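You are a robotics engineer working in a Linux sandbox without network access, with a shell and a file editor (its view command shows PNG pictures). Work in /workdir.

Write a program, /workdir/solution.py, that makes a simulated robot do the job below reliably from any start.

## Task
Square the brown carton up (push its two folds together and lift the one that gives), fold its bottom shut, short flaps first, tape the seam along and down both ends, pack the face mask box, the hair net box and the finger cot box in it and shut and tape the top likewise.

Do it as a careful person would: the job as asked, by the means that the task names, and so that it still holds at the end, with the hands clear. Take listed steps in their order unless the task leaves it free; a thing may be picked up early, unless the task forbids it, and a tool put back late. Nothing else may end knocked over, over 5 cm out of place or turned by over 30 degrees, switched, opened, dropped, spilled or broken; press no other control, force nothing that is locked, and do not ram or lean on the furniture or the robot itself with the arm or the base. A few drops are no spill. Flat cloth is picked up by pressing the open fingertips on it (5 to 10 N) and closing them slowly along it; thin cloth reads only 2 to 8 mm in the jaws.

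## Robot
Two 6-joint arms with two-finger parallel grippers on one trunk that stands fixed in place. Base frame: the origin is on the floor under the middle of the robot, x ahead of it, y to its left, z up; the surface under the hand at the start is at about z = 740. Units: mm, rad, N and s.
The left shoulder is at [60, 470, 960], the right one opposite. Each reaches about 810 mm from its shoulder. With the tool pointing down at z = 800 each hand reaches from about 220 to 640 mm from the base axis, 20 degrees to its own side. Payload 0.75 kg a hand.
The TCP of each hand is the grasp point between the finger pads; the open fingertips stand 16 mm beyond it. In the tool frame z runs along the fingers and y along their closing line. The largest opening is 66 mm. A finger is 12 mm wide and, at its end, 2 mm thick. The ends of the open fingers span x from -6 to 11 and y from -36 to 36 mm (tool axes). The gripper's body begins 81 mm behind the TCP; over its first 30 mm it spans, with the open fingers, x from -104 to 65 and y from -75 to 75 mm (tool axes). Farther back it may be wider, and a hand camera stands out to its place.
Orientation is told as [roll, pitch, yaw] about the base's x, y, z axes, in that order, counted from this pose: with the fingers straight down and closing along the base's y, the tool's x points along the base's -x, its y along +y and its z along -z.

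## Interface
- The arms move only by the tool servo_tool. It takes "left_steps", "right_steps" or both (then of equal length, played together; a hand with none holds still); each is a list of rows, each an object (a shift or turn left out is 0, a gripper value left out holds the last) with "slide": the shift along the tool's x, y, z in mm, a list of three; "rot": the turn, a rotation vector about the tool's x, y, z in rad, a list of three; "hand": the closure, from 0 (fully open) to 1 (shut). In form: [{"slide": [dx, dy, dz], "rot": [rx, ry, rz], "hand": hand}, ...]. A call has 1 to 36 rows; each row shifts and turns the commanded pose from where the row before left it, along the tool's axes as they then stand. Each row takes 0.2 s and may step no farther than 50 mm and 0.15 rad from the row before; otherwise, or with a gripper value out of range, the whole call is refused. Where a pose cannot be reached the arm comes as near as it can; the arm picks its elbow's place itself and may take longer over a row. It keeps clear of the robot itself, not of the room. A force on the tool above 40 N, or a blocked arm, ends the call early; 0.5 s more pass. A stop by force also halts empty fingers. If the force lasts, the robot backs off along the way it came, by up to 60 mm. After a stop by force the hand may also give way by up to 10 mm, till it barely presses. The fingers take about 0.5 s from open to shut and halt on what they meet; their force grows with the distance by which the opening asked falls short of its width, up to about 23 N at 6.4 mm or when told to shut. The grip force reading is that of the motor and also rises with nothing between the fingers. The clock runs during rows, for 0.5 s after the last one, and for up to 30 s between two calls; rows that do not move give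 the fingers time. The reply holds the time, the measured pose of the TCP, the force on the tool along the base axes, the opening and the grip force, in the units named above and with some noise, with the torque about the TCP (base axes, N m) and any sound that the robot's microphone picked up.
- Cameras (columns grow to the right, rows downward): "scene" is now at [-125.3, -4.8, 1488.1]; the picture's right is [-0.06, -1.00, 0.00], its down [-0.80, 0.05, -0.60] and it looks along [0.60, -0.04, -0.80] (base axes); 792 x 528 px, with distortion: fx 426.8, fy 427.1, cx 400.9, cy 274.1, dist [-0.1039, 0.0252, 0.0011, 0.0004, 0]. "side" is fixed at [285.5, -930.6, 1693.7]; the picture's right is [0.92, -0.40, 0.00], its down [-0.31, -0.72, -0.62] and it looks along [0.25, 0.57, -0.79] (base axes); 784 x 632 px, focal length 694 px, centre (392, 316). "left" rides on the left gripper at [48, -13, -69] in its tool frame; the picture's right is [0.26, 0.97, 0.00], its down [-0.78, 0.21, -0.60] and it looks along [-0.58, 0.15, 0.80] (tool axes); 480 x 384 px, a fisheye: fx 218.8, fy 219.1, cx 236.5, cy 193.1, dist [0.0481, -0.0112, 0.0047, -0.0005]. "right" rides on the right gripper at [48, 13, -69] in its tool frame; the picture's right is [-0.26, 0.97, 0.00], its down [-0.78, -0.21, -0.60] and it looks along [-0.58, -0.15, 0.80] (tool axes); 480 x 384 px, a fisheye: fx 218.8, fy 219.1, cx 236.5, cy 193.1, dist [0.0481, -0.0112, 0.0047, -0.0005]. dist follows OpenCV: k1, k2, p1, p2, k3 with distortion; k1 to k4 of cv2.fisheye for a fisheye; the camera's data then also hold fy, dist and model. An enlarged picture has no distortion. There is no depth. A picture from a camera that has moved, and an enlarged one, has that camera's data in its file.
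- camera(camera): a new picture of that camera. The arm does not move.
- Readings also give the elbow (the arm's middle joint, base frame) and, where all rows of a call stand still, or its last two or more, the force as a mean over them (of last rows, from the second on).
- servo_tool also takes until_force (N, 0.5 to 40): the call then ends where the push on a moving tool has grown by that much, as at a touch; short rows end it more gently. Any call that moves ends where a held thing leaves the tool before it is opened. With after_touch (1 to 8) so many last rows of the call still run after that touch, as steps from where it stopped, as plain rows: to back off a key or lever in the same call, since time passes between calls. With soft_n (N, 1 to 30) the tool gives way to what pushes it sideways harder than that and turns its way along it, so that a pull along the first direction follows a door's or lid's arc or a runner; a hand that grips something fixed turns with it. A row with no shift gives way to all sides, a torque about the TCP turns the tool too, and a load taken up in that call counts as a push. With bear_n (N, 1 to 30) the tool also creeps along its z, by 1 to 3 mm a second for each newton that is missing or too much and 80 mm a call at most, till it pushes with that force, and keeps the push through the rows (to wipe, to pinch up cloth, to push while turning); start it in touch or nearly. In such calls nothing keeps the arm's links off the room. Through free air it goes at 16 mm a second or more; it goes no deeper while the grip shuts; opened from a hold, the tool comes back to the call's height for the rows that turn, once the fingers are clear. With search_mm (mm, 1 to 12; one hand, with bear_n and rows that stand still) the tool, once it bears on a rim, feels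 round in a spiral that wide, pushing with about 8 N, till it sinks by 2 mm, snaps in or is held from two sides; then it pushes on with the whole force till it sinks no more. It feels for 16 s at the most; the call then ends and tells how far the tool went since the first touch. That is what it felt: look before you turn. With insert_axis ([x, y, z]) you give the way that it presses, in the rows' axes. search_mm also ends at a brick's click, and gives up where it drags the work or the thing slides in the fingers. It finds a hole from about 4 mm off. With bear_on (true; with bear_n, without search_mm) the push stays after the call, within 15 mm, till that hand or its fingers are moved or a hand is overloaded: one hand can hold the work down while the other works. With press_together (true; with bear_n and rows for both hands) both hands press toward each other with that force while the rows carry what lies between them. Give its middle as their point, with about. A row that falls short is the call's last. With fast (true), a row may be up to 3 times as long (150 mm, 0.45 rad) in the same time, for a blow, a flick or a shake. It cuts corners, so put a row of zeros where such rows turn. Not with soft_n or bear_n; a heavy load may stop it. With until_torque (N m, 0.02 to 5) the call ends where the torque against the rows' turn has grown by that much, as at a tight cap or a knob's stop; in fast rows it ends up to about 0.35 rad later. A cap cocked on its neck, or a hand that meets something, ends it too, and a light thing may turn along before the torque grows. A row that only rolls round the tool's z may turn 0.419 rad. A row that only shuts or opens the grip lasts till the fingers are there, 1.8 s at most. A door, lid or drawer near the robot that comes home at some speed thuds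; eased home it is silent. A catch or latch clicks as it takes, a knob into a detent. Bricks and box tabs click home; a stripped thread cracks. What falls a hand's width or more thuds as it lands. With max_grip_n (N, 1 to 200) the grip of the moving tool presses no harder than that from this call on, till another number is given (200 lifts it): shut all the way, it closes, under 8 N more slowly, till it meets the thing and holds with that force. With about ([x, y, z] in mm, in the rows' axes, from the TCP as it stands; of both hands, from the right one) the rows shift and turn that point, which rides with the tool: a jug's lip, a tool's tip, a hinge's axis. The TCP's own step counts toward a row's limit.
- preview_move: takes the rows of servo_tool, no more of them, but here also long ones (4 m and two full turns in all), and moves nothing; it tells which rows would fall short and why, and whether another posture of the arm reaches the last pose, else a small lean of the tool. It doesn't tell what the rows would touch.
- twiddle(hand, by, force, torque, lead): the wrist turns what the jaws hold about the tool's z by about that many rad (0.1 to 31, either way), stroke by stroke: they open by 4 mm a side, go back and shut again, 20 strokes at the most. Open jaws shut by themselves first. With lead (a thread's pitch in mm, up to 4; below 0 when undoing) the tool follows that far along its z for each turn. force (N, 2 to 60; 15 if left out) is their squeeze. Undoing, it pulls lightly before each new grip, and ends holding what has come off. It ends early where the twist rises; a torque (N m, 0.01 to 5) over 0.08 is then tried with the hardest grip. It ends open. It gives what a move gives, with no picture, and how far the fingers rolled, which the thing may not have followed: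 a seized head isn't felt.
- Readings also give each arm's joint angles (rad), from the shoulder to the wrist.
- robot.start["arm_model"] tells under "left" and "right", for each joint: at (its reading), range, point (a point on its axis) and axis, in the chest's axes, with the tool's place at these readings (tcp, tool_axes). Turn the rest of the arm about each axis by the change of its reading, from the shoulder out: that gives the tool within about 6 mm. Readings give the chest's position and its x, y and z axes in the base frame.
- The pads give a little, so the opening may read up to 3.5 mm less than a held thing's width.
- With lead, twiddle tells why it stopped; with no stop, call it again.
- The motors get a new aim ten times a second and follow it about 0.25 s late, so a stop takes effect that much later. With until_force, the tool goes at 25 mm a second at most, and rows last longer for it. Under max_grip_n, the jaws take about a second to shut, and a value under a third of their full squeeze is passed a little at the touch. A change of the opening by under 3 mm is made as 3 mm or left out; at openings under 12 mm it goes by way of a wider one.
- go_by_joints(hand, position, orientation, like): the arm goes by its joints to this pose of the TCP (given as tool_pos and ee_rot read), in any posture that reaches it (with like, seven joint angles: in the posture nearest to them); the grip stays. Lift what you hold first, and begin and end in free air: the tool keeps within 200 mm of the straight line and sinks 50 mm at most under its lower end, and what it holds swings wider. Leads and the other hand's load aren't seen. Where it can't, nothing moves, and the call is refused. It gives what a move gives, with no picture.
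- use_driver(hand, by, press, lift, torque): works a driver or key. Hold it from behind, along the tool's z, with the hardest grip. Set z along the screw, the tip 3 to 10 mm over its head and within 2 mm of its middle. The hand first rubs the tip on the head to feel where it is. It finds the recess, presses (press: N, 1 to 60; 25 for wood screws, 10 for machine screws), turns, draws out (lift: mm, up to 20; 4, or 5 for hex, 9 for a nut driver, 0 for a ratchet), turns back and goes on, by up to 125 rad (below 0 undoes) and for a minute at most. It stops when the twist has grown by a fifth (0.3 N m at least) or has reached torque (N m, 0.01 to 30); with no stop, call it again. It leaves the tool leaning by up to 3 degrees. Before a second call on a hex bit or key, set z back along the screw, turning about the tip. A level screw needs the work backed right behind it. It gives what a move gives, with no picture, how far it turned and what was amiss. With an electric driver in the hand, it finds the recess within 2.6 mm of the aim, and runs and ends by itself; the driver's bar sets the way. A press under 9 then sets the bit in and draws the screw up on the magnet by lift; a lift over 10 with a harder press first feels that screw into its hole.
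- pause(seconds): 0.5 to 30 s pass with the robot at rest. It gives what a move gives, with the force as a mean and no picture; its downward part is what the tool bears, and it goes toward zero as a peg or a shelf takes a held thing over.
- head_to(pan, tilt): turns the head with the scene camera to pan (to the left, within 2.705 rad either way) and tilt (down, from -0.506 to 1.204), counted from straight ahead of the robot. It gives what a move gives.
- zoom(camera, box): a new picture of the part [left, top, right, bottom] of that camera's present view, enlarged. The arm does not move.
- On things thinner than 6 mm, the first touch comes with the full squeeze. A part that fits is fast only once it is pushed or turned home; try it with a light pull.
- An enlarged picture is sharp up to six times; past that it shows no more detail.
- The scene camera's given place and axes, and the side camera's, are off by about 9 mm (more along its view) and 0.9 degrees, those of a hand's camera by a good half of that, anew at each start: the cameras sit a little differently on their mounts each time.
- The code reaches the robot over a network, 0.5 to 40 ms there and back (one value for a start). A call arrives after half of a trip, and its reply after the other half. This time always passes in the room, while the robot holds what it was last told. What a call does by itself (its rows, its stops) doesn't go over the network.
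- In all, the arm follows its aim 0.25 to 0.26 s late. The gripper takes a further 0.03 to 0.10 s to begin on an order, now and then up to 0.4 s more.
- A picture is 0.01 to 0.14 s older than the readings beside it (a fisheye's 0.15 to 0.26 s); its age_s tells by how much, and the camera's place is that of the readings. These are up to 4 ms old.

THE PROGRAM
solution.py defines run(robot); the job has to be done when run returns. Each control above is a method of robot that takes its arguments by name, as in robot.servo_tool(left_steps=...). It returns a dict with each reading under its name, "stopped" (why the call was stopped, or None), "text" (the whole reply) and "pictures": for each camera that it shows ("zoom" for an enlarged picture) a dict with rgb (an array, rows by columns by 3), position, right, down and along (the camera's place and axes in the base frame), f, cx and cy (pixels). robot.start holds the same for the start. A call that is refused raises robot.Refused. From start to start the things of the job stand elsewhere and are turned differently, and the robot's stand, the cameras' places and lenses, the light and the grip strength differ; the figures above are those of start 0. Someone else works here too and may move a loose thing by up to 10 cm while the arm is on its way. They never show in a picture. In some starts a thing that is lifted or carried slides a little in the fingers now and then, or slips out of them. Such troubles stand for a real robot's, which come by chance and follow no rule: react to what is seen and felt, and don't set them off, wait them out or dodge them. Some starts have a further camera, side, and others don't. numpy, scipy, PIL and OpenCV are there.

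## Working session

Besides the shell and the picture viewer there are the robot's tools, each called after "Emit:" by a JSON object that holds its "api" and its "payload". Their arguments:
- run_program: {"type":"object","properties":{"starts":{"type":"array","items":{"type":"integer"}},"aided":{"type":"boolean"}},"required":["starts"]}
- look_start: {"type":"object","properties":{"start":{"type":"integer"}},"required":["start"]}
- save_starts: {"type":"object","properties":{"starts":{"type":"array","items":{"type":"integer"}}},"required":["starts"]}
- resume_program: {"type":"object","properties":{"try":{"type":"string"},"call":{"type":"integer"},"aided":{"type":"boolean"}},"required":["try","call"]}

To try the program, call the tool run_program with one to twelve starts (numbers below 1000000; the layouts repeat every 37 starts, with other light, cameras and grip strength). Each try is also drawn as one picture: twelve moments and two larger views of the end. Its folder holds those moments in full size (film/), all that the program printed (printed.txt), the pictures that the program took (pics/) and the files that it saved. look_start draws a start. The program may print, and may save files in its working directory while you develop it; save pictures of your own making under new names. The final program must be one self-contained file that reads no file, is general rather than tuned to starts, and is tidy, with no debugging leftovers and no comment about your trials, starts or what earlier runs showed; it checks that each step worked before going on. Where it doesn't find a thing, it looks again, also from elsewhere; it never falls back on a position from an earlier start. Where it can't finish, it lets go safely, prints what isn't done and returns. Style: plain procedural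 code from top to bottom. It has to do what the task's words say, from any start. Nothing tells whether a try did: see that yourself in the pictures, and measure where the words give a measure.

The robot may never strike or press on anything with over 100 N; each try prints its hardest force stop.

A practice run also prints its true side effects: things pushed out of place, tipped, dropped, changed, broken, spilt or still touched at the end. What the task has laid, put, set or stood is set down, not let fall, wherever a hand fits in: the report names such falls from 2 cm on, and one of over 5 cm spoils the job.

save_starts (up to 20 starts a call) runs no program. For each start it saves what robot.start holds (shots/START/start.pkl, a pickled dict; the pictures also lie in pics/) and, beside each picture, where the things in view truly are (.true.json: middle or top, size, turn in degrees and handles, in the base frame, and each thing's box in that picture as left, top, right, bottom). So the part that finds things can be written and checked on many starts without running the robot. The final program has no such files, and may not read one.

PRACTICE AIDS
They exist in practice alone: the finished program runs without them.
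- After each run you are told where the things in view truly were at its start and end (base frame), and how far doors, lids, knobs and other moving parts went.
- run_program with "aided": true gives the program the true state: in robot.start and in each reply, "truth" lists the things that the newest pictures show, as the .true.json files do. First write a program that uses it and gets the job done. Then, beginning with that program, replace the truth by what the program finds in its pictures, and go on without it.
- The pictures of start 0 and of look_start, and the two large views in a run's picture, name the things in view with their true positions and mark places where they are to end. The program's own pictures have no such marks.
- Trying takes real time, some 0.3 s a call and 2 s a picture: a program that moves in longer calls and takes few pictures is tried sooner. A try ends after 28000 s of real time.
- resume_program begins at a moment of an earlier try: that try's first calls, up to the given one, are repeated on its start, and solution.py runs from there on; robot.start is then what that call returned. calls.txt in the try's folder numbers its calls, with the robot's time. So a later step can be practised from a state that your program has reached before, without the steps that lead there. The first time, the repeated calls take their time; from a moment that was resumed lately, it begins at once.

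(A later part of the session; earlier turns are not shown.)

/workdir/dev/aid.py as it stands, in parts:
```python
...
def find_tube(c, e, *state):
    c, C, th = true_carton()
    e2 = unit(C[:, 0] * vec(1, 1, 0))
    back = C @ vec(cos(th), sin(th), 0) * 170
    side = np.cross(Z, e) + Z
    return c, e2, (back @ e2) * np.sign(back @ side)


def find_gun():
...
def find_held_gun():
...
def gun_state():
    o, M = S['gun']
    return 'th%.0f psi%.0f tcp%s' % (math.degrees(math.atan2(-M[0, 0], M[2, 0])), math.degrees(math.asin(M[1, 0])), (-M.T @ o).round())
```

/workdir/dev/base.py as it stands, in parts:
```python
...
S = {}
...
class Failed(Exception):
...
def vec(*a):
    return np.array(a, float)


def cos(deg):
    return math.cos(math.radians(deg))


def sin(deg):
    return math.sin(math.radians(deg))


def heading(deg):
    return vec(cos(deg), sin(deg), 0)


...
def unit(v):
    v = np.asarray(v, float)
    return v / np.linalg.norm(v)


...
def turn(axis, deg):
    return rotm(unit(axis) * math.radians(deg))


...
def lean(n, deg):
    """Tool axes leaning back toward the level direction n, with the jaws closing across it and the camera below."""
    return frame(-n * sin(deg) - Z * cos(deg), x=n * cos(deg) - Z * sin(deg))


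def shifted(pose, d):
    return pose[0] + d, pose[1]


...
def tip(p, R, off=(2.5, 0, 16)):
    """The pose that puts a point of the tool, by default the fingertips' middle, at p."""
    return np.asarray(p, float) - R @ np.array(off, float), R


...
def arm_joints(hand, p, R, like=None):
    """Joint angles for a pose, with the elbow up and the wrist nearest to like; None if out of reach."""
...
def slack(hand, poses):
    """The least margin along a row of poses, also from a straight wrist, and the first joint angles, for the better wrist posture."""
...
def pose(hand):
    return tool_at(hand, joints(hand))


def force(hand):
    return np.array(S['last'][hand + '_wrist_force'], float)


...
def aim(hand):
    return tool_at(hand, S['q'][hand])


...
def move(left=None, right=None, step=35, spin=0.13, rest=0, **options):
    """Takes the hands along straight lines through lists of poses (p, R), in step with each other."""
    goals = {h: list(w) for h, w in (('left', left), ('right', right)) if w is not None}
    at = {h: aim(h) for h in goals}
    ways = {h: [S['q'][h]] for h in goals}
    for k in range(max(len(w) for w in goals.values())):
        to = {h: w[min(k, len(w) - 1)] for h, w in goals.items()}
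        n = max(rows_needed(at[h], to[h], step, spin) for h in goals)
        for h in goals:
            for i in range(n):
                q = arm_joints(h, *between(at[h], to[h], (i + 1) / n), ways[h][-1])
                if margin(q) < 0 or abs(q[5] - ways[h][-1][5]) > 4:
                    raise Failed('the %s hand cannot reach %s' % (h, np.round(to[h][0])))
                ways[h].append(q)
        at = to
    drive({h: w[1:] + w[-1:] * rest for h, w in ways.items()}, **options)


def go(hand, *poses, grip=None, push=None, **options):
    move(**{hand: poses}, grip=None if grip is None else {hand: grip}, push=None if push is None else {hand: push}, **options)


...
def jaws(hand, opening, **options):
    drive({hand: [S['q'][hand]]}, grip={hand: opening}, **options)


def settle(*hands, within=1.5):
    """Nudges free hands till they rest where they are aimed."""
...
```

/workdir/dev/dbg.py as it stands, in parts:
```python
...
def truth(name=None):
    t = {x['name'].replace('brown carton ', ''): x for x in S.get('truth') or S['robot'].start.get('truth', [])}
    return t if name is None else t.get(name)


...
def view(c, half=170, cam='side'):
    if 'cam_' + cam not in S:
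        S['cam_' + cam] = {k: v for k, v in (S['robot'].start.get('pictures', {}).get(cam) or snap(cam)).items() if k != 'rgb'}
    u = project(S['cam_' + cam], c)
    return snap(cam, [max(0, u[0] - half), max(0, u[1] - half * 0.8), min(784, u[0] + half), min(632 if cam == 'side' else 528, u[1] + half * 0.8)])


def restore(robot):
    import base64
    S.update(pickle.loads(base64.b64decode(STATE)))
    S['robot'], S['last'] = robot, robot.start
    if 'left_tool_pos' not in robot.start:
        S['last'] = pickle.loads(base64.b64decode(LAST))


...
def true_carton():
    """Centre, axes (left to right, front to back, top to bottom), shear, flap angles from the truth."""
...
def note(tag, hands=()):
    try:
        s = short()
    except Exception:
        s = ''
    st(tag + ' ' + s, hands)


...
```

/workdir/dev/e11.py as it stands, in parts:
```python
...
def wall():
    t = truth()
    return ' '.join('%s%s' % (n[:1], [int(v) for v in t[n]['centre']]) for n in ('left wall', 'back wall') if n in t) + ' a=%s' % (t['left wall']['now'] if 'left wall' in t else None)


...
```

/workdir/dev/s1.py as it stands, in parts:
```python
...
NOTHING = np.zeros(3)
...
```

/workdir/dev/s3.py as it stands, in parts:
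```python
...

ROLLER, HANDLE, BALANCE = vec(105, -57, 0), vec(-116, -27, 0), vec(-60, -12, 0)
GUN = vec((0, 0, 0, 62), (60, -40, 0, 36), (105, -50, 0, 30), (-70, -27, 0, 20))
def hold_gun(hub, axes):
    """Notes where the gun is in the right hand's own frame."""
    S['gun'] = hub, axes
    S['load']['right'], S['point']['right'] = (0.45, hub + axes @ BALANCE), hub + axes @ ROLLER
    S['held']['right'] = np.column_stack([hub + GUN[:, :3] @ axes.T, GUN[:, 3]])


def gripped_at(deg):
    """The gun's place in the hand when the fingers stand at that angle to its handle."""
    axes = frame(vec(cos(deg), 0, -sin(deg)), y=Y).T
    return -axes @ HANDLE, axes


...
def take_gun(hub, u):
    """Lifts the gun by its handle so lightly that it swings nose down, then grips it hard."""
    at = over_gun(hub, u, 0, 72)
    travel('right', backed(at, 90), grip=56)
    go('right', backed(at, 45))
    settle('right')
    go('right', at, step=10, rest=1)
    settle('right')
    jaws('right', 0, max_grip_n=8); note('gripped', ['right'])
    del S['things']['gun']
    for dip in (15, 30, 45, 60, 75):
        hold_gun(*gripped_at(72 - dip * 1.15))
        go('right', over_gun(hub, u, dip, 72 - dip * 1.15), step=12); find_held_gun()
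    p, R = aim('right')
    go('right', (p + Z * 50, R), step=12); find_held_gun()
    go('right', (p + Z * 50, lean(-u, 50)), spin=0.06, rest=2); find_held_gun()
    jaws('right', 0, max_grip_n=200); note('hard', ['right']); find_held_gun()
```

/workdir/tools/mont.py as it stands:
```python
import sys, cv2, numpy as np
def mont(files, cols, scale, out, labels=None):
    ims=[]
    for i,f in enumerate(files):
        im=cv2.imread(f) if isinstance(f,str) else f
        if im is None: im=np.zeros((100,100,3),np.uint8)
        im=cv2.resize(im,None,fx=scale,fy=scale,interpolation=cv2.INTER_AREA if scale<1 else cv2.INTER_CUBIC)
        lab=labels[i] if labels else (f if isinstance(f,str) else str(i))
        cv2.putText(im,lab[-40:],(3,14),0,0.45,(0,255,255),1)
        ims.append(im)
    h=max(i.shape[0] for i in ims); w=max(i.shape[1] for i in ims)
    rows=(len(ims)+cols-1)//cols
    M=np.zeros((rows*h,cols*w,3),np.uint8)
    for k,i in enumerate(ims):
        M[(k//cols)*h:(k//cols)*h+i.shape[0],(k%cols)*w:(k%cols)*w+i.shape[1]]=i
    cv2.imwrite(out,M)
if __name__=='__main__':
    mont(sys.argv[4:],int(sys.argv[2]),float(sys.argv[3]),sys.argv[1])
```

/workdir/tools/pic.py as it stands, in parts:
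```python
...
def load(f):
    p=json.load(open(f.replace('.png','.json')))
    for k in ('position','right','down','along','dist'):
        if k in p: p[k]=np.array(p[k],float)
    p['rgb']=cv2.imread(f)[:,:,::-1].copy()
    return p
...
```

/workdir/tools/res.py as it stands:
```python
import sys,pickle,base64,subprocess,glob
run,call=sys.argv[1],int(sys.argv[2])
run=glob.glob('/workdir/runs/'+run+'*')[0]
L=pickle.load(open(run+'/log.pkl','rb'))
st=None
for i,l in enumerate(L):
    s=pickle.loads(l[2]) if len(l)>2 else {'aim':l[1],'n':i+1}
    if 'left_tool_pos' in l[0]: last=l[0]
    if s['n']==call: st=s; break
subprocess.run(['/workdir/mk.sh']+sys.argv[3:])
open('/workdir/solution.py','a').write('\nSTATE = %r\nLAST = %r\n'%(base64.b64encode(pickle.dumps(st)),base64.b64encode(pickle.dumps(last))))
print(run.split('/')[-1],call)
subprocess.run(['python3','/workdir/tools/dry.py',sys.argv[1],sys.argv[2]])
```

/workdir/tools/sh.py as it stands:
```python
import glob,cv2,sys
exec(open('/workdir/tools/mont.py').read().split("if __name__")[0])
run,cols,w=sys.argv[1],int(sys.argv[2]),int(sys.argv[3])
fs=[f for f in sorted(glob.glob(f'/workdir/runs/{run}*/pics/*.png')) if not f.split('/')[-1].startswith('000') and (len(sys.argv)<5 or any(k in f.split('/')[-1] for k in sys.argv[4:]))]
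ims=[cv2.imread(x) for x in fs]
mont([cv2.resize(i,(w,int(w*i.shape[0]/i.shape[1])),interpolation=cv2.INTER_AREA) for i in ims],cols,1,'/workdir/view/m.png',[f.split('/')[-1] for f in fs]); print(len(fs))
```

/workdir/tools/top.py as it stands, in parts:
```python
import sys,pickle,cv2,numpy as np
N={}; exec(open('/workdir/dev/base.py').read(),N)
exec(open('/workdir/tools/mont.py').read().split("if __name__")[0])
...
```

```bash
cd /workdir
cat >> dev/s3.py <<'E'


def gun_at(c, e, s, h, dip):
    """The right hand's pose with the roller s along the seam and h above it, the handle leaning ahead by dip."""
    u, w = -Z * cos(dip) - e * sin(dip), np.cross(Z, e)
    G = np.column_stack([u, np.cross(w, u), w])
    R = G @ S['gun'][1].T
    return c + e * s + Z * (52.75 + h) - G @ ROLLER - R @ S['gun'][0], R
E
cat > /tmp/k.py <<'E'
for f in ('base','s1','s2','s3'): exec(open('/workdir/dev/%s.py'%f).read())
np.set_printoptions(suppress=True,linewidth=200,precision=2)
S.update(load={},point={},held={})
for cz in (876,793):
 for th in (-25,-35,-45):
  hold_gun(*gripped_at(th)); o,M=S['gun']; hold_gun(o+M@vec(14,0,6),M)
  for cx,cy,az in ((383,-213,-66),(410,-213,-66),(383,-180,-66),(383,-250,-66),(383,-213,-76),(383,-213,-56)):
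    c,e=vec(cx,cy,cz),heading(az)
    A=[(-45,40,45),(-45,0,45),(40,0,45),(120,0,45),(150,30,55),(150,-45,62),(110,-45,62),(200,60,55)]
    B=[(-160,40,-10),(-160,-45,-10),(-105,-45,-10),(-150,30,-10),(-110,0,0),(-20,0,0),(0,100,0)]
    out=[]
    for P in (A,B):
        m,q=slack('right',[gun_at(c,e,*p) for p in P])
        qs=np.array([arm_joints('right',*gun_at(c,e,*p),q) for p in P]) if q is not None and m>-9 else np.zeros((1,6))
        out.append('%.2f q2 %.1f..%.1f q3 %.1f..%.1f q4 %.1f..%.1f'%(m,*[f(qs[:,j]) for j in (2,3,4) for f in (min,max)]))
    print(cz,th,cx,cy,az,' | '.join(out))
E
python3 /tmp/k.py
```

```text
876 -25 383 -213 -66 0.10 q2 0.5..1.7 q3 0.9..1.1 q4 1.4..2.1 | -9.00 q2 0.0..0.0 q3 0.0..0.0 q4 0.0..0.0
876 -25 410 -213 -66 -9.00 q2 0.0..0.0 q3 0.0..0.0 q4 0.0..0.0 | -9.00 q2 0.0..0.0 q3 0.0..0.0 q4 0.0..0.0
876 -25 383 -180 -66 0.19 q2 0.7..1.7 q3 0.8..1.1 q4 1.3..2.0 | -9.00 q2 0.0..0.0 q3 0.0..0.0 q4 0.0..0.0
876 -25 383 -250 -66 -9.00 q2 0.0..0.0 q3 0.0..0.0 q4 0.0..0.0 | -9.00 q2 0.0..0.0 q3 0.0..0.0 q4 0.0..0.0
876 -25 383 -213 -76 0.26 q2 1.1..1.9 q3 0.8..1.0 q4 1.2..1.9 | -9.00 q2 0.0..0.0 q3 0.0..0.0 q4 0.0..0.0
876 -25 383 -213 -56 -9.00 q2 0.0..0.0 q3 0.0..0.0 q4 0.0..0.0 | 0.21 q2 0.5..1.3 q3 -0.4..-0.1 q4 1.4..1.9
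876 -35 383 -213 -66 0.32 q2 0.9..1.9 q3 0.9..1.1 q4 1.2..1.9 | 0.06 q2 0.3..1.5 q3 -0.6..-0.3 q4 1.2..1.9
876 -35 410 -213 -66 0.31 q2 0.7..1.8 q3 0.9..1.1 q4 1.2..1.9 | -9.00 q2 0.0..0.0 q3 0.0..0.0 q4 0.0..0.0
876 -35 383 -180 -66 0.40 q2 1.0..1.9 q3 0.9..1.2 q4 1.1..1.8 | -9.00 q2 0.0..0.0 q3 0.0..0.0 q4 0.0..0.0
876 -35 383 -250 -66 0.23 q2 0.7..1.9 q3 0.9..1.1 q4 1.3..2.0 | 0.50 q2 0.8..1.6 q3 -0.6..-0.2 q4 1.2..1.7
876 -35 383 -213 -76 0.43 q2 1.3..2.0 q3 0.8..1.2 q4 1.0..1.8 | -9.00 q2 0.0..0.0 q3 0.0..0.0 q4 0.0..0.0
876 -35 383 -213 -56 -9.00 q2 0.0..0.0 q3 0.0..0.0 q4 0.0..0.0 | 0.57 q2 0.9..1.5 q3 -0.5..-0.1 q4 1.2..1.6
876 -45 383 -213 -66 0.51 q2 1.2..2.0 q3 1.0..1.2 q4 1.0..1.7 | 0.57 q2 0.8..1.6 q3 -0.7..-0.3 q4 1.0..1.6
876 -45 410 -213 -66 0.52 q2 1.0..1.9 q3 1.0..1.3 q4 1.0..1.7 | 0.52 q2 0.8..1.6 q3 -0.7..-0.3 q4 1.0..1.5
876 -45 383 -180 -66 0.59 q2 1.3..2.0 q3 0.9..1.3 q4 0.9..1.6 | 0.19 q2 0.4..1.5 q3 -0.7..-0.4 q4 1.1..1.7
876 -45 383 -250 -66 0.44 q2 1.0..2.0 q3 1.0..1.2 q4 1.1..1.8 | 0.72 q2 1.1..1.7 q3 -0.7..-0.3 q4 1.0..1.5
876 -45 383 -213 -76 0.60 q2 1.5..2.1 q3 0.9..1.3 q4 0.8..1.6 | -9.00 q2 0.0..0.0 q3 0.0..0.0 q4 0.0..0.0
876 -45 383 -213 -56 0.35 q2 0.6..1.9 q3 1.0..1.2 q4 1.2..1.8 | 0.80 q2 1.1..1.7 q3 -0.7..-0.2 q4 1.0..1.4
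793 -25 383 -213 -66 0.28 q2 1.0..1.9 q3 0.9..1.0 q4 1.2..1.9 | 0.50 q2 0.8..1.6 q3 -0.4..-0.2 q4 1.2..1.7
793 -25 410 -213 -66 0.24 q2 0.7..1.8 q3 0.9..1.0 q4 1.2..2.0 | 0.43 q2 0.7..1.6 q3 -0.4..-0.1 q4 1.2..1.7
793 -25 383 -180 -66 0.35 q2 1.1..1.9 q3 0.9..1.0 q4 1.1..1.8 | -9.00 q2 0.0..0.0 q3 0.0..0.0 q4 0.0..0.0
793 -25 383 -250 -66 0.18 q2 0.8..1.9 q3 0.8..1.0 q4 1.3..2.0 | 0.60 q2 1.0..1.7 q3 -0.4..-0.1 q4 1.2..1.6
793 -25 383 -213 -76 0.41 q2 1.4..2.1 q3 0.9..1.0 q4 1.1..1.8 | -9.00 q2 0.0..0.0 q3 0.0..0.0 q4 0.0..0.0
793 -25 383 -213 -56 -9.00 q2 0.0..0.0 q3 0.0..0.0 q4 0.0..0.0 | 0.65 q2 1.1..1.7 q3 -0.4..-0.1 q4 1.1..1.5
793 -35 383 -213 -66 0.46 q2 1.2..2.1 q3 1.0..1.1 q4 1.0..1.7 | 0.72 q2 1.0..1.8 q3 -0.6..-0.3 q4 1.0..1.5
793 -35 410 -213 -66 0.45 q2 1.0..2.0 q3 1.0..1.1 q4 1.0..1.7 | 0.73 q2 1.0..1.7 q3 -0.6..-0.2 q4 1.0..1.5
793 -35 383 -180 -66 0.53 q2 1.3..2.1 q3 1.0..1.2 q4 0.9..1.7 | 0.52 q2 0.8..1.7 q3 -0.6..-0.3 q4 1.0..1.6
793 -35 383 -250 -66 0.38 q2 1.1..2.1 q3 1.0..1.1 q4 1.1..1.8 | 0.79 q2 1.2..1.9 q3 -0.6..-0.2 q4 1.0..1.4
793 -35 383 -213 -76 0.56 q2 1.6..2.2 q3 1.0..1.2 q4 0.9..1.6 | 0.41 q2 0.7..1.7 q3 -0.6..-0.4 q4 1.1..1.7
793 -35 383 -213 -56 0.29 q2 0.6..1.9 q3 0.9..1.1 q4 1.2..1.9 | 0.86 q2 1.3..1.8 q3 -0.6..-0.1 q4 0.9..1.3
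793 -45 383 -213 -66 0.62 q2 1.4..2.2 q3 1.1..1.3 q4 0.9..1.6 | 0.79 q2 1.2..1.9 q3 -0.8..-0.4 q4 0.8..1.3
793 -45 410 -213 -66 0.62 q2 1.3..2.1 q3 1.1..1.3 q4 0.9..1.6 | 0.76 q2 1.2..1.9 q3 -0.8..-0.3 q4 0.8..1.3
793 -45 383 -180 -66 0.69 q2 1.5..2.2 q3 1.1..1.3 q4 0.8..1.5 | 0.78 q2 1.0..1.8 q3 -0.8..-0.4 q4 0.8..1.4
793 -45 383 -250 -66 0.55 q2 1.3..2.2 q3 1.1..1.2 q4 1.0..1.7 | 0.76 q2 1.4..2.0 q3 -0.8..-0.3 q4 0.8..1.3
793 -45 383 -213 -76 0.66 q2 1.7..2.3 q3 1.1..1.3 q4 0.7..1.5 | 0.69 q2 0.9..1.8 q3 -0.8..-0.5 q4 0.9..1.5
793 -45 383 -213 -56 0.49 q2 1.0..2.1 q3 1.1..1.2 q4 1.0..1.7 | 0.69 q2 1.5..2.0 q3 -0.8..-0.2 q4 0.7..1.2
```

```bash
cd /workdir; python3 - <<'E'
s=open('dev/s3.py').read()
s=s.replace("vec(105, -57, 0), vec(-116, -27, 0), vec(-60, -12, 0)","vec(105, -57, 0), vec(-114, -27, 9), vec(-60, -12, 0)")
s=s.replace("""    return -axes @ HANDLE, axes
""","""    return -axes @ HANDLE, axes
""")
s=s.replace("72 - dip * 1.15), step=12); find_held_gun()","72 - dip * 1.15), step=12)")
s=s.replace("step=12); find_held_gun()\n    go('right', (p + Z * 50, lean(-u, 50)), spin=0.06, rest=2); find_held_gun()","step=12)\n    go('right', (p + Z * 50, lean(-u, 48)), spin=0.06, rest=2)")
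s+='''

def tape_right(c, e):
    """Tapes from the left fingers to the right end and down that wall."""
    def roll(*stations, **options):
        go('right', *[gun_at(c, e, *s) for s in stations], **options); gnote(c, e, stations[-1])

    p, R = aim('right')
    go('right', (vec(*p[:2], c[2] + 350), R), gun_at(c, e, 200, 80, 20), gun_at(c, e, -35, 50, 45), step=25, spin=0.08, rest=2)
    find_held_gun()
    roll((-35, 22, 45), step=10)
    settle('right')
    roll((-40, 4, 45), step=5, rest=2, push=-Z * 5)
    for s in (0, 40, 80, 112):
        roll((s, 4, 45), step=7)
    roll((112, 35, 45), step=8, push=NOTHING)
    roll((155, 35, 55), (155, -25, 60), step=12, rest=1)
    roll((133, -25, 60), step=5, rest=2, push=-e * 4)
    roll((133, -42, 60), step=5, rest=1)
    roll((133, -14, 60), step=5, rest=1)
    roll((165, -20, 60), step=8, push=NOTHING)
    roll((230, 10, 40), (230, 80, 20), step=15)


def brace(c, e):
    """Moves the left fingertips from the seam to the near corner of the back flap and presses there."""
    a = np.cross(Z, e)
    at = tip(c - e * 88 + a * 64 + Z * 55, lean(-e * cos(40) + a * sin(40), 50))
    go('left', shifted(aim('left'), Z * 30), step=8, push=NOTHING); note('L up')
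    go('left', shifted(at, Z * 25), grip=32)
    settle('left')
    go('left', at, step=6, rest=2, push=-Z * 16); note('brace', ['left'])


def tape_left(c, e):
    """Tapes up the left wall and along the seam to the first strip."""
    def roll(*stations, **options):
        go('right', *[gun_at(c, e, *s) for s in stations], **options); gnote(c, e, stations[-1])

    roll((-100, 70, 0), (-175, 50, -8), step=25, spin=0.08)
    roll((-165, -25, -8), step=15, rest=1)
    find_held_gun()
    roll((-145, -25, -8), step=8, rest=1)
    roll((-120, -25, -8), step=5, rest=2, push=e * 4)
    roll((-120, -42, -8), step=5, rest=1)
    roll((-120, -14, -8), step=5, rest=1)
    roll((-155, -10, -8), step=8, push=NOTHING)
    roll((-150, 32, -4), (-110, 32, 0), step=10)
    roll((-110, 12, 0), step=5, rest=2, push=-Z * 5)
    for s in (-70, -20):
        roll((s, 12, 0), step=7)
    roll((-20, 30, 0), step=8, push=NOTHING)
    roll((40, 110, 0), step=15)
'''
open('dev/s3.py','w').write(s)
E
cat >> dev/aid.py <<'E'


def gnote(c, e, st):
    t = truth('red tape gun')
    if 'DRY' in globals() or not t:
        return
    keep = S['gun']
    p, R = pose('right')
    d = unit(vec(*t['centre']) - t['handles'][0])
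    w = unit(np.cross(d, R[:, 1]))
    u = turn(w, -10.25) @ d
    G = np.column_stack([u, np.cross(w, u), w])
    hub = (vec(*t['centre']) + t['handles'][0]) / 2 + G @ vec(80.5, 18.5, 0)
    S['gun'] = R.T @ (hub - p), R.T @ G
    B = np.array([e, np.cross(Z, e), Z])
    cc = true_carton()[0]
    print(S['n'], st, (B @ (hub + G @ ROLLER - c - Z * 52.75)).round(), gun_state()[:12], 'F', (B @ force('right')).round(), 'c', (B @ (cc - c)).round())
    S['gun'] = keep
E
cat > dev/t2.py <<'E'

def test(robot):
    restore(robot)
    c, e, _ = find_tube(vec(380, -180, 830), heading(-68))
    hub, u = find_gun()
    take_gun(hub, u)
    tape_right(c, e)
    view(c + Z * 50, 130)
    brace(c, e)
    tape_left(c, e)
    view(c + Z * 50, 130); view(c + Z * 50, 130, 'scene')
E
python3 tools/res.py 063 118 dev/aid.py dev/s1.py dev/s2.py dev/s3.py dev/t2.py
```

```text
FAILED the right hand cannot reach [ 488. -436. 1225.]
dry ok 13 calls 23 s
063_start11 118
```

```bash
cd /workdir; python3 - <<'E'
s=open('dev/base.py').read()
s=s.replace("raise Failed('the %s hand cannot reach %s' % (h, np.round(to[h][0])))","raise Failed('the %s hand cannot reach %s' % (h, np.round(to[h][0])) + ' %s %s' % (ways[h][-1].round(2), q))")
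open('dev/base.py','w').write(s)
E
python3 tools/res.py 063 118 dev/aid.py dev/s1.py dev/s2.py dev/s3.py dev/t2.py
```

```text
FAILED the right hand cannot reach [ 488. -436. 1225.] [-0.14  0.33  0.58  0.47  2.06 -0.21] None
dry ok 13 calls 23 s
063_start11 118
```

```bash
cd /workdir; python3 - <<'E'
s=open('dev/s3.py').read()
s=s.replace("""    jaws('right', 0, max_grip_n=200); note""","""    hub, axes = gripped_at(-46)
    hold_gun(hub + axes @ vec(15, 0, 15), axes)
    jaws('right', 0, max_grip_n=200); note""")
s=s.replace("""    p, R = aim('right')
    go('right', (vec(*p[:2], c[2] + 350), R), gun_at(c, e, 200, 80, 20),""","""    go('right', gun_at(c, e, 240, 50, 20),""")
open('dev/s3.py','w').write(s)
E
python3 tools/res.py 063 118 dev/aid.py dev/s1.py dev/s2.py dev/s3.py dev/t2.py
```

```text
dry ok 50 calls 86 s
063_start11 118
```

Emit:
{"api": "resume_program", "payload": {"try": "runs/063_start11", "call": 118, "aided": true}}

```text
start 11: the program ran to its end; ended at 281 s after 56 calls; force stops 0; side effects: carton back bottom is still touched; tape gun is still touched; picture: runs/065_start11/film.png
truly, at the start (base frame, mm): brown carton middle [353.0, -135.0, 742.0], turned -90.0 degrees; face mask box middle [528.0, 151.0, 765.0], turned -90.0 degrees; brown carton inside top [308.0, -135.0, 828.0], turned -90.0 degrees; hair net box middle [440.0, 151.0, 763.0], turned -90.0 degrees; finger cot box middle [354.0, 151.0, 761.0], turned -90.0 degrees; order tray middle [440.0, 151.0, 745.0], turned -90.0 degrees; brown carton back wall middle [353.0, -305.0, 752.0], turned to 178.0 degrees (shut 90.0, open 0.0); brown carton left wall middle [353.0, -100.0, 749.0], turned to 2.0 degrees (shut 90.0, open 0.0); brown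 carton back top flap middle [447.0, -305.0, 752.0], turned to 0.0 degrees (shut 90.0, open 0.0); brown carton back bottom flap middle [259.0, -305.0, 752.0], turned to 0.0 degrees (shut 90.0, open 0.0); brown carton right wall middle [353.0, -340.0, 745.0], turned to 2.0 degrees (shut 90.0, open 0.0); brown carton front top flap middle [447.0, -135.0, 742.0], turned to 0.0 degrees (shut 90.0, open 0.0); brown carton front bottom flap middle [259.0, -135.0, 742.0], turned to 0.0 degrees (shut 90.0, open 0.0); brown carton left top flap middle [443.0, -100.0, 749.0], turned to 0.0 degrees (shut 90.0, open 0.0); brown carton left bottom flap middle [263.0, -100.0, 749.0], turned to 0.0 degrees (shut 90.0, open 0.0); brown carton right top flap middle [443.0, -340.0, 745.0], turned to -0.0 degrees (shut 90.0, open 0.0)
truly, at the end (base frame, mm): brown carton middle [303.0, -244.0, 876.0], turned -67.0 degrees; face mask box middle [528.0, 151.0, 765.0], turned -90.0 degrees; brown carton inside top [382.0, -210.0, 921.0], turned -67.0 degrees; hair net box middle [440.0, 151.0, 763.0], turned -90.0 degrees; finger cot box middle [354.0, 151.0, 761.0], turned -90.0 degrees; brown carton left bottom flap middle [351.0, -141.0, 923.0], turned to 90.0 degrees (shut 90.0, open 0.0); brown carton left wall middle [335.0, -101.0, 876.0], turned to 87.7 degrees (shut 90.0, open 0.0); brown carton back bottom flap middle [425.0, -199.0, 927.0], turned to 90.2 degrees (shut 90.0, open 0.0); brown carton back wall middle [465.0, -181.0, 876.0], turned to 92.3 degrees (shut 90.0, open 0.0); red tape gun middle [378.0, -204.0, 1176.0], turned 129.0 degrees; brown carton front bottom flap middle [342.0, -227.0, 927.0], turned to 90.2 degrees (shut 90.0, open 0.0); brown carton left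 top flap middle [335.0, -101.0, 787.0], turned to 0.0 degrees (shut 90.0, open 0.0); brown carton right bottom flap middle [416.0, -284.0, 923.0], turned to 90.0 degrees (shut 90.0, open 0.0); brown carton right wall middle [432.0, -325.0, 876.0], turned to 87.7 degrees (shut 90.0, open 0.0); brown carton front top flap middle [303.0, -244.0, 783.0], turned to 0.8 degrees (shut 90.0, open 0.0); brown carton right top flap middle [432.0, -325.0, 787.0], turned to -0.0 degrees (shut 90.0, open 0.0)
truly, parts that move: brown carton back wall turns from 90 (shut) to 0 (open) degrees: 178 at the start, 92.2 to 178 on the way, 92.3 at the end; brown carton left wall turns from 90 (shut) to 0 (open) degrees: 2 at the start, 2 to 87.8 on the way, 87.7 at the end; brown carton back top flap turns from 90 (shut) to 0 (open) degrees: 0 at the start, -0.5 to 0 on the way, -0.2 at the end; brown carton back bottom flap turns from 90 (shut) to 0 (open) degrees: 0 at the start, 0 to 90.3 on the way, 90.2 at the end; brown carton right wall turns from 90 (shut) to 0 (open) degrees: 2 at the start, 2 to 87.8 on the way, 87.7 at the end; brown carton front top flap turns from 90 (shut) to 0 (open) degrees: 0 at the start, 0 to 2 on the way, 0.8 at the end; brown carton front bottom flap turns from 90 (shut) to 0 (open) degrees: 0 at the start, 0 to 90.3 on the way, 90.2 at the end; brown carton left top flap turns from 90 (shut) to 0 (open) degrees: 0 at the start, 0 to 0 on the way, 0 at the end
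40 psi1 tcp[-130.  -24.   -5.]
gun th-40 psi1 tcp[-129.  -26.   -5.]
135 (-35, 22, 45) [-31.   0.  18.] th-40 psi0 t F [ 1.  5. -1.] c [ 0. -0.  0.]
[138 rip]
138 (-40, 4, 45) [-45.   3.  15.] th-41 psi2 t F [2. 4. 6.] c [ 0.  1. -0.]
[139 rip]
139 (0, 4, 45) [-17.   3.  15.] th-39 psi3 t F [-4. -4.  0.] c [ 0.  1. -0.]
[140 rip]
140 (40, 4, 45) [22.  4. 16.] th-39 psi4 t F [-4. -3.  1.] c [ 0.  1. -0.]
[141 rip]
141 (80, 4, 45) [62.  2. 16.] th-40 psi4 t F [-4. -3.  1.] c [ 0.  1. -0.]
[142 rip]
142 (112, 4, 45) [96.  3. 16.] th-39 psi4 t F [-5. -2. -0.] c [ 0.  1. -0.]
[143 rip]
143 (112, 35, 45) [114.   0.  29.] th-39 psi0 t F [-2. -3. -7.] c [ 0.  1. -0.]
144 (155, -25, 60) [158.  -0. -27.] th-40 psi0 t F [ 1.  0. -2.] c [ 0.  1. -0.]
145 (133, -25, 60) [136.  -1. -33.] th-40 psi-1  F [ 7.  4. -4.] c [ 0.  1. -0.]
146 (133, -42, 60) [135.   0. -47.] th-39 psi-1  F [ 2.  0. -1.] c [ 0.  1. -0.]
147 (133, -14, 60) [137.  -1. -28.] th-39 psi-2  F [ 2. -0. -8.] c [ 0.  1. -0.]
148 (165, -20, 60) [170.   2. -28.] th-39 psi-2  F [-6. -4. -5.] c [ 0.  1. -0.]
[149 snap]
149 (230, 80, 20) [241.   1.  71.] th-40 psi-2  F [ 0.  0. -7.] c [ 0.  1. -0.]
151 L up c[383 -213 876] yaw-67 sh88 B90/90/90/90 T0/-/1/-0
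157 brace c[383 -213 876] yaw-67 sh88 B90/90/90/90 T0/-/1/-0 | l p[410 -97 947] e[1 0 4] r0.8 F[0 0 17] w32
158 (-175, 50, -8) [-170.    0.   47.] th-39 psi-2  F [  8.  -5. -11.] c [ 0.  1. -0.]
159 (-165, -25, -8) [-161.    1.  -33.] th-39 psi-1  F [-9.  6. -0.] c [ 0.  1. -0.]
gun th-39 psi-1 tcp[-133.  -29.   -4.]
161 (-145, -25, -8) [-148.   -1.  -31.] th-39 psi-1  F [-7.  5. -0.] c [ 0.  1. -0.]
162 (-120, -25, -8) [-140.   -4.  -35.] th-40 psi3 t F [-10.   5.  -1.] c [ 0.  1. -0.]
163 (-120, -42, -8) [-139.   -5.  -52.] th-40 psi3 t F [-11.   5.  -1.] c [ 0.  1. -0.]
164 (-120, -14, -8) [-141.   -1.  -22.] th-39 psi4 t F [ 1. -5. -9.] c [ 0.  1. -0.]
165 (-155, -10, -8) [-163.   -0.  -14.] th-39 psi1 t F [ 7. -5. -9.] c [ 0.  1. -0.]
166 (-110, 32, 0) [-122.    1.   26.] th-39 psi2 t F [-6.  6.  1.] c [ 0.  1. -0.]
[167 rip]
167 (-110, 12, 0) [-121.    2.   14.] th-39 psi1 t F [-3.  3.  5.] c [-0.  2. -0.]
[168 rip]
168 (-70, 12, 0) [-84.   2.  14.] th-39 psi1 t F [-4.  5.  7.] c [-0.  2. -0.]
[169 rip]
169 (-20, 12, 0) [-33.  -0.  14.] th-40 psi1 t F [-4.  4.  7.] c [-0.  2. -0.]
170 (-20, 30, 0) [-27.  -2.  27.] th-39 psi1 t F [ 2. -5. -8.] c [-0.  2. -0.]
[171 snap]
171 (40, 110, 0) [ 34.   1. 107.] th-39 psi0 t F [  1.  -5. -12.] c [-0.  2. -0.]
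```

```bash
cd /workdir; python3 tools/sh.py 065 3 520 zoom; python3 - <<'E'
import pickle
for l in pickle.load(open('runs/057_start11/log.pkl','rb')):
    r=l[0]
    print(pickle.loads(l[2])['n'], r.get('heard'), r.get('right_tool_pos'), r.get('right_wrist_force'), r.get('right_ft_torque'),r.get('right_grip_width'),r.get('right_grasp_force'))
for l in pickle.load(open('runs/065_start11/log.pkl','rb')):
    r=l[0]; n=pickle.loads(l[2])['n']
    if n in (144,145,146,147,148,161,162,163,164,165): print(n, r.get('heard'), r.get('right_tool_pos'), r.get('right_wrist_force'), r.get('right_ft_torque'),r.get('right_grip_width'),r.get('right_grasp_force'), r.get('left_wrist_force'))
E
```

```text
3
167 None [384.0, -416.3, 1096.3] [4.3, 1.8, -0.7] [-0.03, 0.11, -0.37] 21.8 32.9
168 None None None None None None
169 None None None None None None
170 None [383.3, -403.8, 1095.9] [2.6, -2.9, -3.6] [-0.35, 0.11, 0.13] 21.4 32.9
171 None [382.8, -395.4, 1095.7] [3.5, -2.7, -3.6] [-0.47, 0.07, 0.05] 21.4 33.1
172 None [383.3, -389.4, 1096.7] [2.3, -1.8, -2.6] [-0.59, 0.09, 0.03] 21.8 33.3
173 None [383.1, -384.4, 1096.8] [-0.7, -4.4, -2.6] [-0.76, 0.09, 0.08] 21.8 32.9
174 rip [384.1, -381.1, 1095.2] [-2.1, -7.8, -4.0] [-1.09, 0.18, 0.09] 21.8 33.1
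175 None [386.0, -378.0, 1092.2] [-3.0, -9.2, -6.2] [-1.39, 0.08, 0.06] 22.1 33.1
176 None [385.7, -375.8, 1061.2] [-0.9, -5.2, -1.1] [-1.56, 0.05, -0.02] 22.1 32.6
177 None [384.6, -373.4, 1104.3] [0.4, -6.1, -7.6] [-1.14, -0.18, 0.08] 22.1 32.8
178 rip [381.7, -420.6, 1115.0] [-2.2, 3.0, -7.2] [0.27, 0.0, -0.47] 21.1 33.1
179 None [383.0, -235.2, 1192.5] [-2.4, -5.3, -8.8] [0.35, -0.08, -0.01] 20.8 33.3
180 None None None None None None
144 None [512.2, -530.1, 1046.6] [0.4, -0.7, -2.0] [-0.45, -0.04, 0.07] 21.8 31.9 [-0.2, -0.4, 19.8]
145 None [503.3, -509.3, 1041.2] [6.9, -5.1, -4.4] [-0.64, -0.23, 0.1] 21.8 32.7 [0.3, 0.4, 18.6]
146 None [500.9, -507.6, 1029.8] [1.2, -2.0, -1.1] [-0.71, -0.17, 0.07] 21.8 31.8 [-0.1, 0.5, 19.1]
147 None [502.8, -508.0, 1049.5] [0.6, -1.5, -8.0] [-0.79, -0.39, -0.12] 21.8 33.3 [-0.1, -0.5, 18.8]
148 None [515.2, -537.5, 1050.5] [-5.9, 3.8, -4.6] [-0.42, -0.31, -0.04] 21.8 33.1 [0.1, 0.5, 18.2]
161 None [297.0, -21.7, 1131.6] [2.0, 8.5, -0.5] [-0.08, -0.03, -0.09] 21.8 32.4 [0.0, 0.4, 17.7]
162 None [306.5, -45.3, 1131.7] [0.5, 10.9, -1.4] [0.74, 0.31, -0.12] 21.8 32.1 [-1.2, 1.4, 17.0]
163 None [306.6, -46.1, 1114.4] [0.1, 11.8, -0.7] [0.73, 0.43, 0.0] 22.1 32.7 [-0.6, 0.3, 17.9]
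164 None [306.5, -49.1, 1145.9] [-4.4, -3.4, -9.2] [0.83, 0.18, -0.07] 22.1 33.0 [0.6, 1.0, 16.9]
165 None [293.4, -17.8, 1151.2] [-1.8, -8.3, -9.4] [0.02, 0.0, 0.11] 21.8 31.7 [-0.3, 0.2, 17.6]
```

View /workdir/view/m.png

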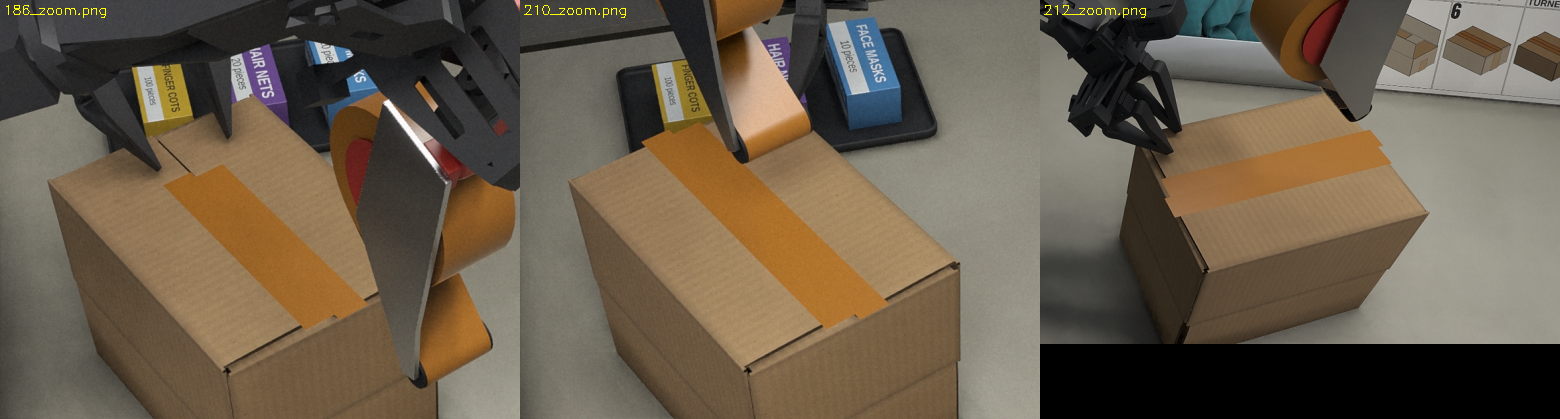

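```bash
cd /workdir
cat > dev/t2.py <<'E'

def test(robot):
    restore(robot)
    c, e, _ = find_tube(vec(380, -180, 830), heading(-68))
    def roll(*stations, **options):
        go('right', *[gun_at(c, e, *s) for s in stations], **options); gnote(c, e, stations[-1]); print('   T', S['last']['right_ft_torque'], end='')
    for n in (4, 6, 8):
        roll((133, -30, 60), step=5, rest=2, push=-e * n)
        if 'rip' in S['last'].get('heard', ''):
            break
    for h in (-20, -10, 0, 8):
        roll((133, h, 60), step=5, rest=1)
    roll((165, 0, 60), step=8, push=NOTHING)
    roll((230, 10, 40), (230, 80, 20), step=15)
    view(c + Z * 30 + e * 100, 70)
    brace(c, e)
    roll((-100, 70, 0), (-175, 50, -8), step=25, spin=0.08)
    roll((-165, -30, -8), step=15, rest=1)
    find_held_gun()
    for n in (5, 7, 9):
        roll((-120, -30, -8), step=5, rest=2, push=e * n)
        if 'rip' in S['last'].get('heard', ''):
            break
    for h in (-20, -10, 0):
        roll((-120, h, -8), step=5, rest=1)
    roll((-155, -5, -8), step=8, push=NOTHING)
    roll((-150, 32, -4), (-80, 60, 0), step=10)
    view(c + Z * 30 - e * 100, 60, 'scene')
E
python3 tools/res.py 065 144 dev/aid.py dev/s1.py dev/s2.py dev/s3.py dev/t2.py
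```

```text
dry ok 27 calls 40 s
065_start11 144
```

Emit:
{"api": "resume_program", "payload": {"try": "runs/065_start11", "call": 144, "aided": true}}

```text
start 11: the program ran to its end; ended at 273 s after 26 calls; force stops 0; side effects: carton back bottom is still touched; tape gun is still touched; picture: runs/066_start11/film.png
truly, at the start (base frame, mm): brown carton middle [353.0, -135.0, 742.0], turned -90.0 degrees; face mask box middle [528.0, 151.0, 765.0], turned -90.0 degrees; brown carton inside top [308.0, -135.0, 828.0], turned -90.0 degrees; hair net box middle [440.0, 151.0, 763.0], turned -90.0 degrees; finger cot box middle [354.0, 151.0, 761.0], turned -90.0 degrees; order tray middle [440.0, 151.0, 745.0], turned -90.0 degrees; brown carton back wall middle [353.0, -305.0, 752.0], turned to 178.0 degrees (shut 90.0, open 0.0); brown carton left wall middle [353.0, -100.0, 749.0], turned to 2.0 degrees (shut 90.0, open 0.0); brown carton back top flap middle [447.0, -305.0, 752.0], turned to 0.0 degrees (shut 90.0, open 0.0); brown carton back bottom flap middle [259.0, -305.0, 752.0], turned to 0.0 degrees (shut 90.0, open 0.0); brown carton right wall middle [353.0, -340.0, 745.0], turned to 2.0 degrees (shut 90.0, open 0.0); brown carton front top flap middle [447.0, -135.0, 742.0], turned to 0.0 degrees (shut 90.0, open 0.0); brown carton front bottom flap middle [259.0, -135.0, 742.0], turned to 0.0 degrees (shut 90.0, open 0.0); brown carton left top flap middle [443.0, -100.0, 749.0], turned to 0.0 degrees (shut 90.0, open 0.0); brown carton left bottom flap middle [263.0, -100.0, 749.0], turned to 0.0 degrees (shut 90.0, open 0.0); brown carton right top flap middle [443.0, -340.0, 745.0], turned to -0.0 degrees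 (shut 90.0, open 0.0)
truly, at the end (base frame, mm): brown carton middle [302.0, -245.0, 876.0], turned -67.0 degrees; face mask box middle [528.0, 151.0, 765.0], turned -90.0 degrees; brown carton inside top [382.0, -210.0, 921.0], turned -67.0 degrees; hair net box middle [440.0, 151.0, 763.0], turned -90.0 degrees; finger cot box middle [354.0, 151.0, 761.0], turned -90.0 degrees; brown carton left bottom flap middle [351.0, -141.0, 923.0], turned to 90.0 degrees (shut 90.0, open 0.0); brown carton left wall middle [335.0, -101.0, 876.0], turned to 87.7 degrees (shut 90.0, open 0.0); brown carton back bottom flap middle [425.0, -199.0, 927.0], turned to 90.2 degrees (shut 90.0, open 0.0); brown carton back wall middle [464.0, -181.0, 876.0], turned to 92.3 degrees (shut 90.0, open 0.0); red tape gun middle [336.0, -90.0, 1124.0], turned 53.0 degrees; brown carton front bottom flap middle [342.0, -227.0, 927.0], turned to 90.2 degrees (shut 90.0, open 0.0); brown carton left top flap middle [335.0, -101.0, 787.0], turned to 0.0 degrees (shut 90.0, open 0.0); brown carton right bottom flap middle [416.0, -285.0, 923.0], turned to 90.0 degrees (shut 90.0, open 0.0); brown carton right wall middle [432.0, -325.0, 876.0], turned to 87.7 degrees (shut 90.0, open 0.0); brown carton front top flap middle [303.0, -244.0, 783.0], turned to 0.9 degrees (shut 90.0, open 0.0); brown carton right top flap middle [432.0, -325.0, 787.0], turned to -0.0 degrees (shut 90.0, open 0.0)
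truly, parts that move: brown carton back wall turns from 90 (shut) to 0 (open) degrees: 178 at the start, 92.2 to 178 on the way, 92.3 at the end; brown carton left wall turns from 90 (shut) to 0 (open) degrees: 2 at the start, 2 to 87.8 on the way, 87.7 at the end; brown carton back top flap turns from 90 (shut) to 0 (open) degrees: 0 at the start, -0.4 to 0 on the way, -0.3 at the end; brown carton back bottom flap turns from 90 (shut) to 0 (open) degrees: 0 at the start, 0 to 90.3 on the way, 90.2 at the end; brown carton right wall turns from 90 (shut) to 0 (open) degrees: 2 at the start, 2 to 87.8 on the way, 87.7 at the end; brown carton front top flap turns from 90 (shut) to 0 (open) degrees: 0 at the start, 0 to 2 on the way, 0.9 at the end; brown carton front bottom flap turns from 90 (shut) to 0 (open) degrees: 0 at the start, 0 to 90.3 on the way, 90.2 at the end; brown carton left top flap turns from 90 (shut) to 0 (open) degrees: 0 at the start, 0 to 0 on the way, 0 at the end
145 (133, -30, 60) [136.   1. -38.] th-39 psi-1  F [ 9.  4. -4.] c [0. 0. 0.]
   T [-0.61, -0.25, 0.05]146 (133, -30, 60) [136.   1. -42.] th-39 psi-3  F [ 5.  1. -6.] c [0. 0. 0.]
   T [-0.91, -0.42, -0.16]147 (133, -30, 60) [135.   5. -45.] th-38 psi-3  F [ 9.  3. -4.] c [-0.  0.  0.]
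   T [-0.91, -0.35, 0.03]148 (133, -20, 60) [136.   6. -41.] th-37 psi-5  F [ 4.  1. -8.] c [-0.  0.  0.]
   T [-1.07, -0.51, -0.05]149 (133, -10, 60) [135.   6. -31.] th-37 psi-5  F [ 3. -0. -9.] c [-0.  0.  0.]
   T [-1.03, -0.45, -0.07]150 (133, 0, 60) [134.   7. -19.] th-37 psi-4  F [ 3. -1. -7.] c [-0.  0.  0.]
   T [-1.02, -0.42, -0.01]151 (133, 8, 60) [135.   4. -12.] th-38 psi-5  F [ 3. -1. -7.] c [-0.  0.  0.]
   T [-1.01, -0.4, -0.06]152 (165, 0, 60) [178.   8. -16.] th-37 psi-4  F [-6. -4. -5.] c [-0.  0.  0.]
   T [-0.37, -0.18, -0.1][153 snap]
153 (230, 80, 20) [237.   8.  67.] th-38 psi-1  F [ 1. -0. -7.] c [-0.  0.  0.]
   T [-0.25, -0.14, 0.07]155 L up c[383 -213 876] yaw-67 sh88 B90/90/90/90 T0/-/1/-0
158 brace c[383 -213 876] yaw-67 sh88 B90/90/90/90 T0/-/1/-0 | l p[411 -98 947] e[1 -1 4] r0.8 F[2 -2 18] w32
159 (-175, 50, -8) [-174.    5.   34.] th-39 psi0 t F [  8.  -6. -10.] c [-0.  0. -0.]
   T [0.07, 0.05, 0.0]160 (-165, -30, -8) [-166.    4.  -51.] th-38 psi0 t F [-8.  6. -1.] c [-0.  0. -0.]
   T [-0.09, 0.08, 0.0]gun th-38 psi0 tcp[-146.  -28.   -4.]
162 (-120, -30, -8) [-140.    1.  -39.] th-37 psi5 t F [-10.   5.   0.] c [-0.  0. -0.]
   T [0.75, 0.32, -0.15][163 rip]
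163 (-120, -30, -8) [-141.    3.  -42.] th-37 psi6 t F [-6.  2. -4.] c [-0.  0. -0.]
   T [1.2, 0.42, -0.03]164 (-120, -20, -8) [-140.    6.  -29.] th-36 psi6 t F [ 1. -5. -9.] c [-0.  0. -0.]
   T [1.13, 0.36, -0.05][165 rip]
165 (-120, -10, -8) [-140.    7.  -17.] th-36 psi6 t F [  0.  -5. -11.] c [-0.  0. -0.]
   T [1.21, 0.33, -0.04]166 (-120, 0, -8) [-140.    7.   -8.] th-36 psi6 t F [  1.  -5. -10.] c [-0.  0. -0.]
   T [1.26, 0.27, -0.02]167 (-155, -5, -8) [-160.    8.   -8.] th-36 psi2 t F [  8.  -6. -10.] c [-0.  0. -0.]
   T [-0.01, 0.02, 0.14]168 (-80, 60, 0) [-87.  10.  56.] th-36 psi1 t F [-6.  5.  3.] c [-0.  0. -0.]
   T [-0.15, 0.05, -0.08]
```

```bash
cd /workdir
sed -i 's/(150,-45,62),(110,-45,62),(200,60,55)/(150,-45,80),(120,-45,80),(200,30,70)/; s/for th in (-25,-35,-45)/for th in (-40,-47)/' /tmp/k.py; python3 /tmp/k.py | cut -c1-75
cat > dev/t2.py <<'E'

def test(robot):
    restore(robot)
    c, e, _ = find_tube(vec(380, -180, 830), heading(-68))
    def roll(*stations, **options):
        go('right', *[gun_at(c, e, *s) for s in stations], **options); gnote(c, e, stations[-1]); print('   T', S['last']['right_ft_torque'], end='')
    roll((160, -32, 80), step=12, rest=1)
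    for n in (4, 6, 8, 10, 12):
        roll((133, -32, 80), step=5, rest=2, push=-e * n)
        if 'rip' in S['last'].get('heard', ''):
            break
    for h in (-20, -10, 0, 8):
        roll((133, h, 80), step=5, rest=1)
    roll((165, 0, 80), step=8, push=NOTHING)
    roll((230, 10, 40), (230, 80, 20), step=15)
    view(c + Z * 30 + e * 100, 70)
E
python3 tools/res.py 065 144 dev/aid.py dev/s1.py dev/s2.py dev/s3.py dev/t2.py
```

```text
876 -40 383 -213 -66 0.39 q2 1.1..1.9 q3 0.9..1.3 q4 1.1..1.8 | 0.35 q2 0.6
876 -40 410 -213 -66 0.39 q2 0.9..1.8 q3 0.9..1.3 q4 1.1..1.8 | 0.25 q2 0.5
876 -40 383 -180 -66 0.45 q2 1.2..1.9 q3 0.9..1.3 q4 1.0..1.7 | -9.00 q2 0.
876 -40 383 -250 -66 0.31 q2 0.9..1.9 q3 1.0..1.3 q4 1.2..1.9 | 0.62 q2 0.9
876 -40 383 -213 -76 0.47 q2 1.5..2.0 q3 0.9..1.3 q4 0.9..1.7 | -9.00 q2 0.
876 -40 383 -213 -56 -9.00 q2 0.0..0.0 q3 0.0..0.0 q4 0.0..0.0 | 0.70 q2 1.
876 -47 383 -213 -66 0.51 q2 1.2..2.0 q3 1.0..1.4 q4 0.9..1.7 | 0.61 q2 0.9
876 -47 410 -213 -66 0.47 q2 1.1..1.9 q3 1.0..1.4 q4 0.9..1.7 | 0.56 q2 0.8
876 -47 383 -180 -66 0.57 q2 1.3..2.0 q3 0.9..1.4 q4 0.8..1.6 | 0.27 q2 0.5
876 -47 383 -250 -66 0.43 q2 1.1..2.0 q3 1.0..1.3 q4 1.0..1.8 | 0.77 q2 1.1
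876 -47 383 -213 -76 0.58 q2 1.6..2.1 q3 0.9..1.4 q4 0.7..1.6 | -9.00 q2 0.
876 -47 383 -213 -56 0.32 q2 0.6..1.9 q3 1.0..1.4 q4 1.1..1.8 | 0.85 q2 1.2
793 -40 383 -213 -66 0.30 q2 1.2..2.1 q3 1.1..1.3 q4 0.9..1.7 | 0.82 q2 1.1
793 -40 410 -213 -66 0.23 q2 1.0..2.0 q3 1.1..1.3 q4 0.9..1.7 | 0.82 q2 1.1
793 -40 383 -180 -66 0.34 q2 1.3..2.1 q3 1.1..1.3 q4 0.8..1.7 | 0.63 q2 0.9
793 -40 383 -250 -66 0.24 q2 1.0..2.1 q3 1.0..1.3 q4 1.0..1.8 | 0.84 q2 1.3
793 -40 383 -213 -76 0.46 q2 1.6..2.3 q3 1.0..1.3 q4 0.7..1.6 | 0.54 q2 0.8
793 -40 383 -213 -56 0.06 q2 0.5..2.0 q3 1.0..1.3 q4 1.1..1.9 | 0.79 q2 1.4
793 -47 383 -213 -66 0.35 q2 1.3..2.2 q3 1.2..1.4 q4 0.8..1.6 | 0.75 q2 1.3
793 -47 410 -213 -66 0.29 q2 1.2..2.1 q3 1.2..1.4 q4 0.8..1.6 | 0.71 q2 1.2
793 -47 383 -180 -66 0.39 q2 1.5..2.2 q3 1.2..1.4 q4 0.7..1.6 | 0.78 q2 1.1
793 -47 383 -250 -66 0.29 q2 1.2..2.2 q3 1.1..1.3 q4 0.9..1.7 | 0.71 q2 1.4
793 -47 383 -213 -76 0.49 q2 1.7..2.3 q3 1.2..1.4 q4 0.6..1.6 | 0.72 q2 1.0
793 -47 383 -213 -56 0.15 q2 0.8..2.1 q3 1.1..1.4 q4 1.0..1.7 | 0.64 q2 1.5
dry ok 13 calls 19 s
065_start11 144
```

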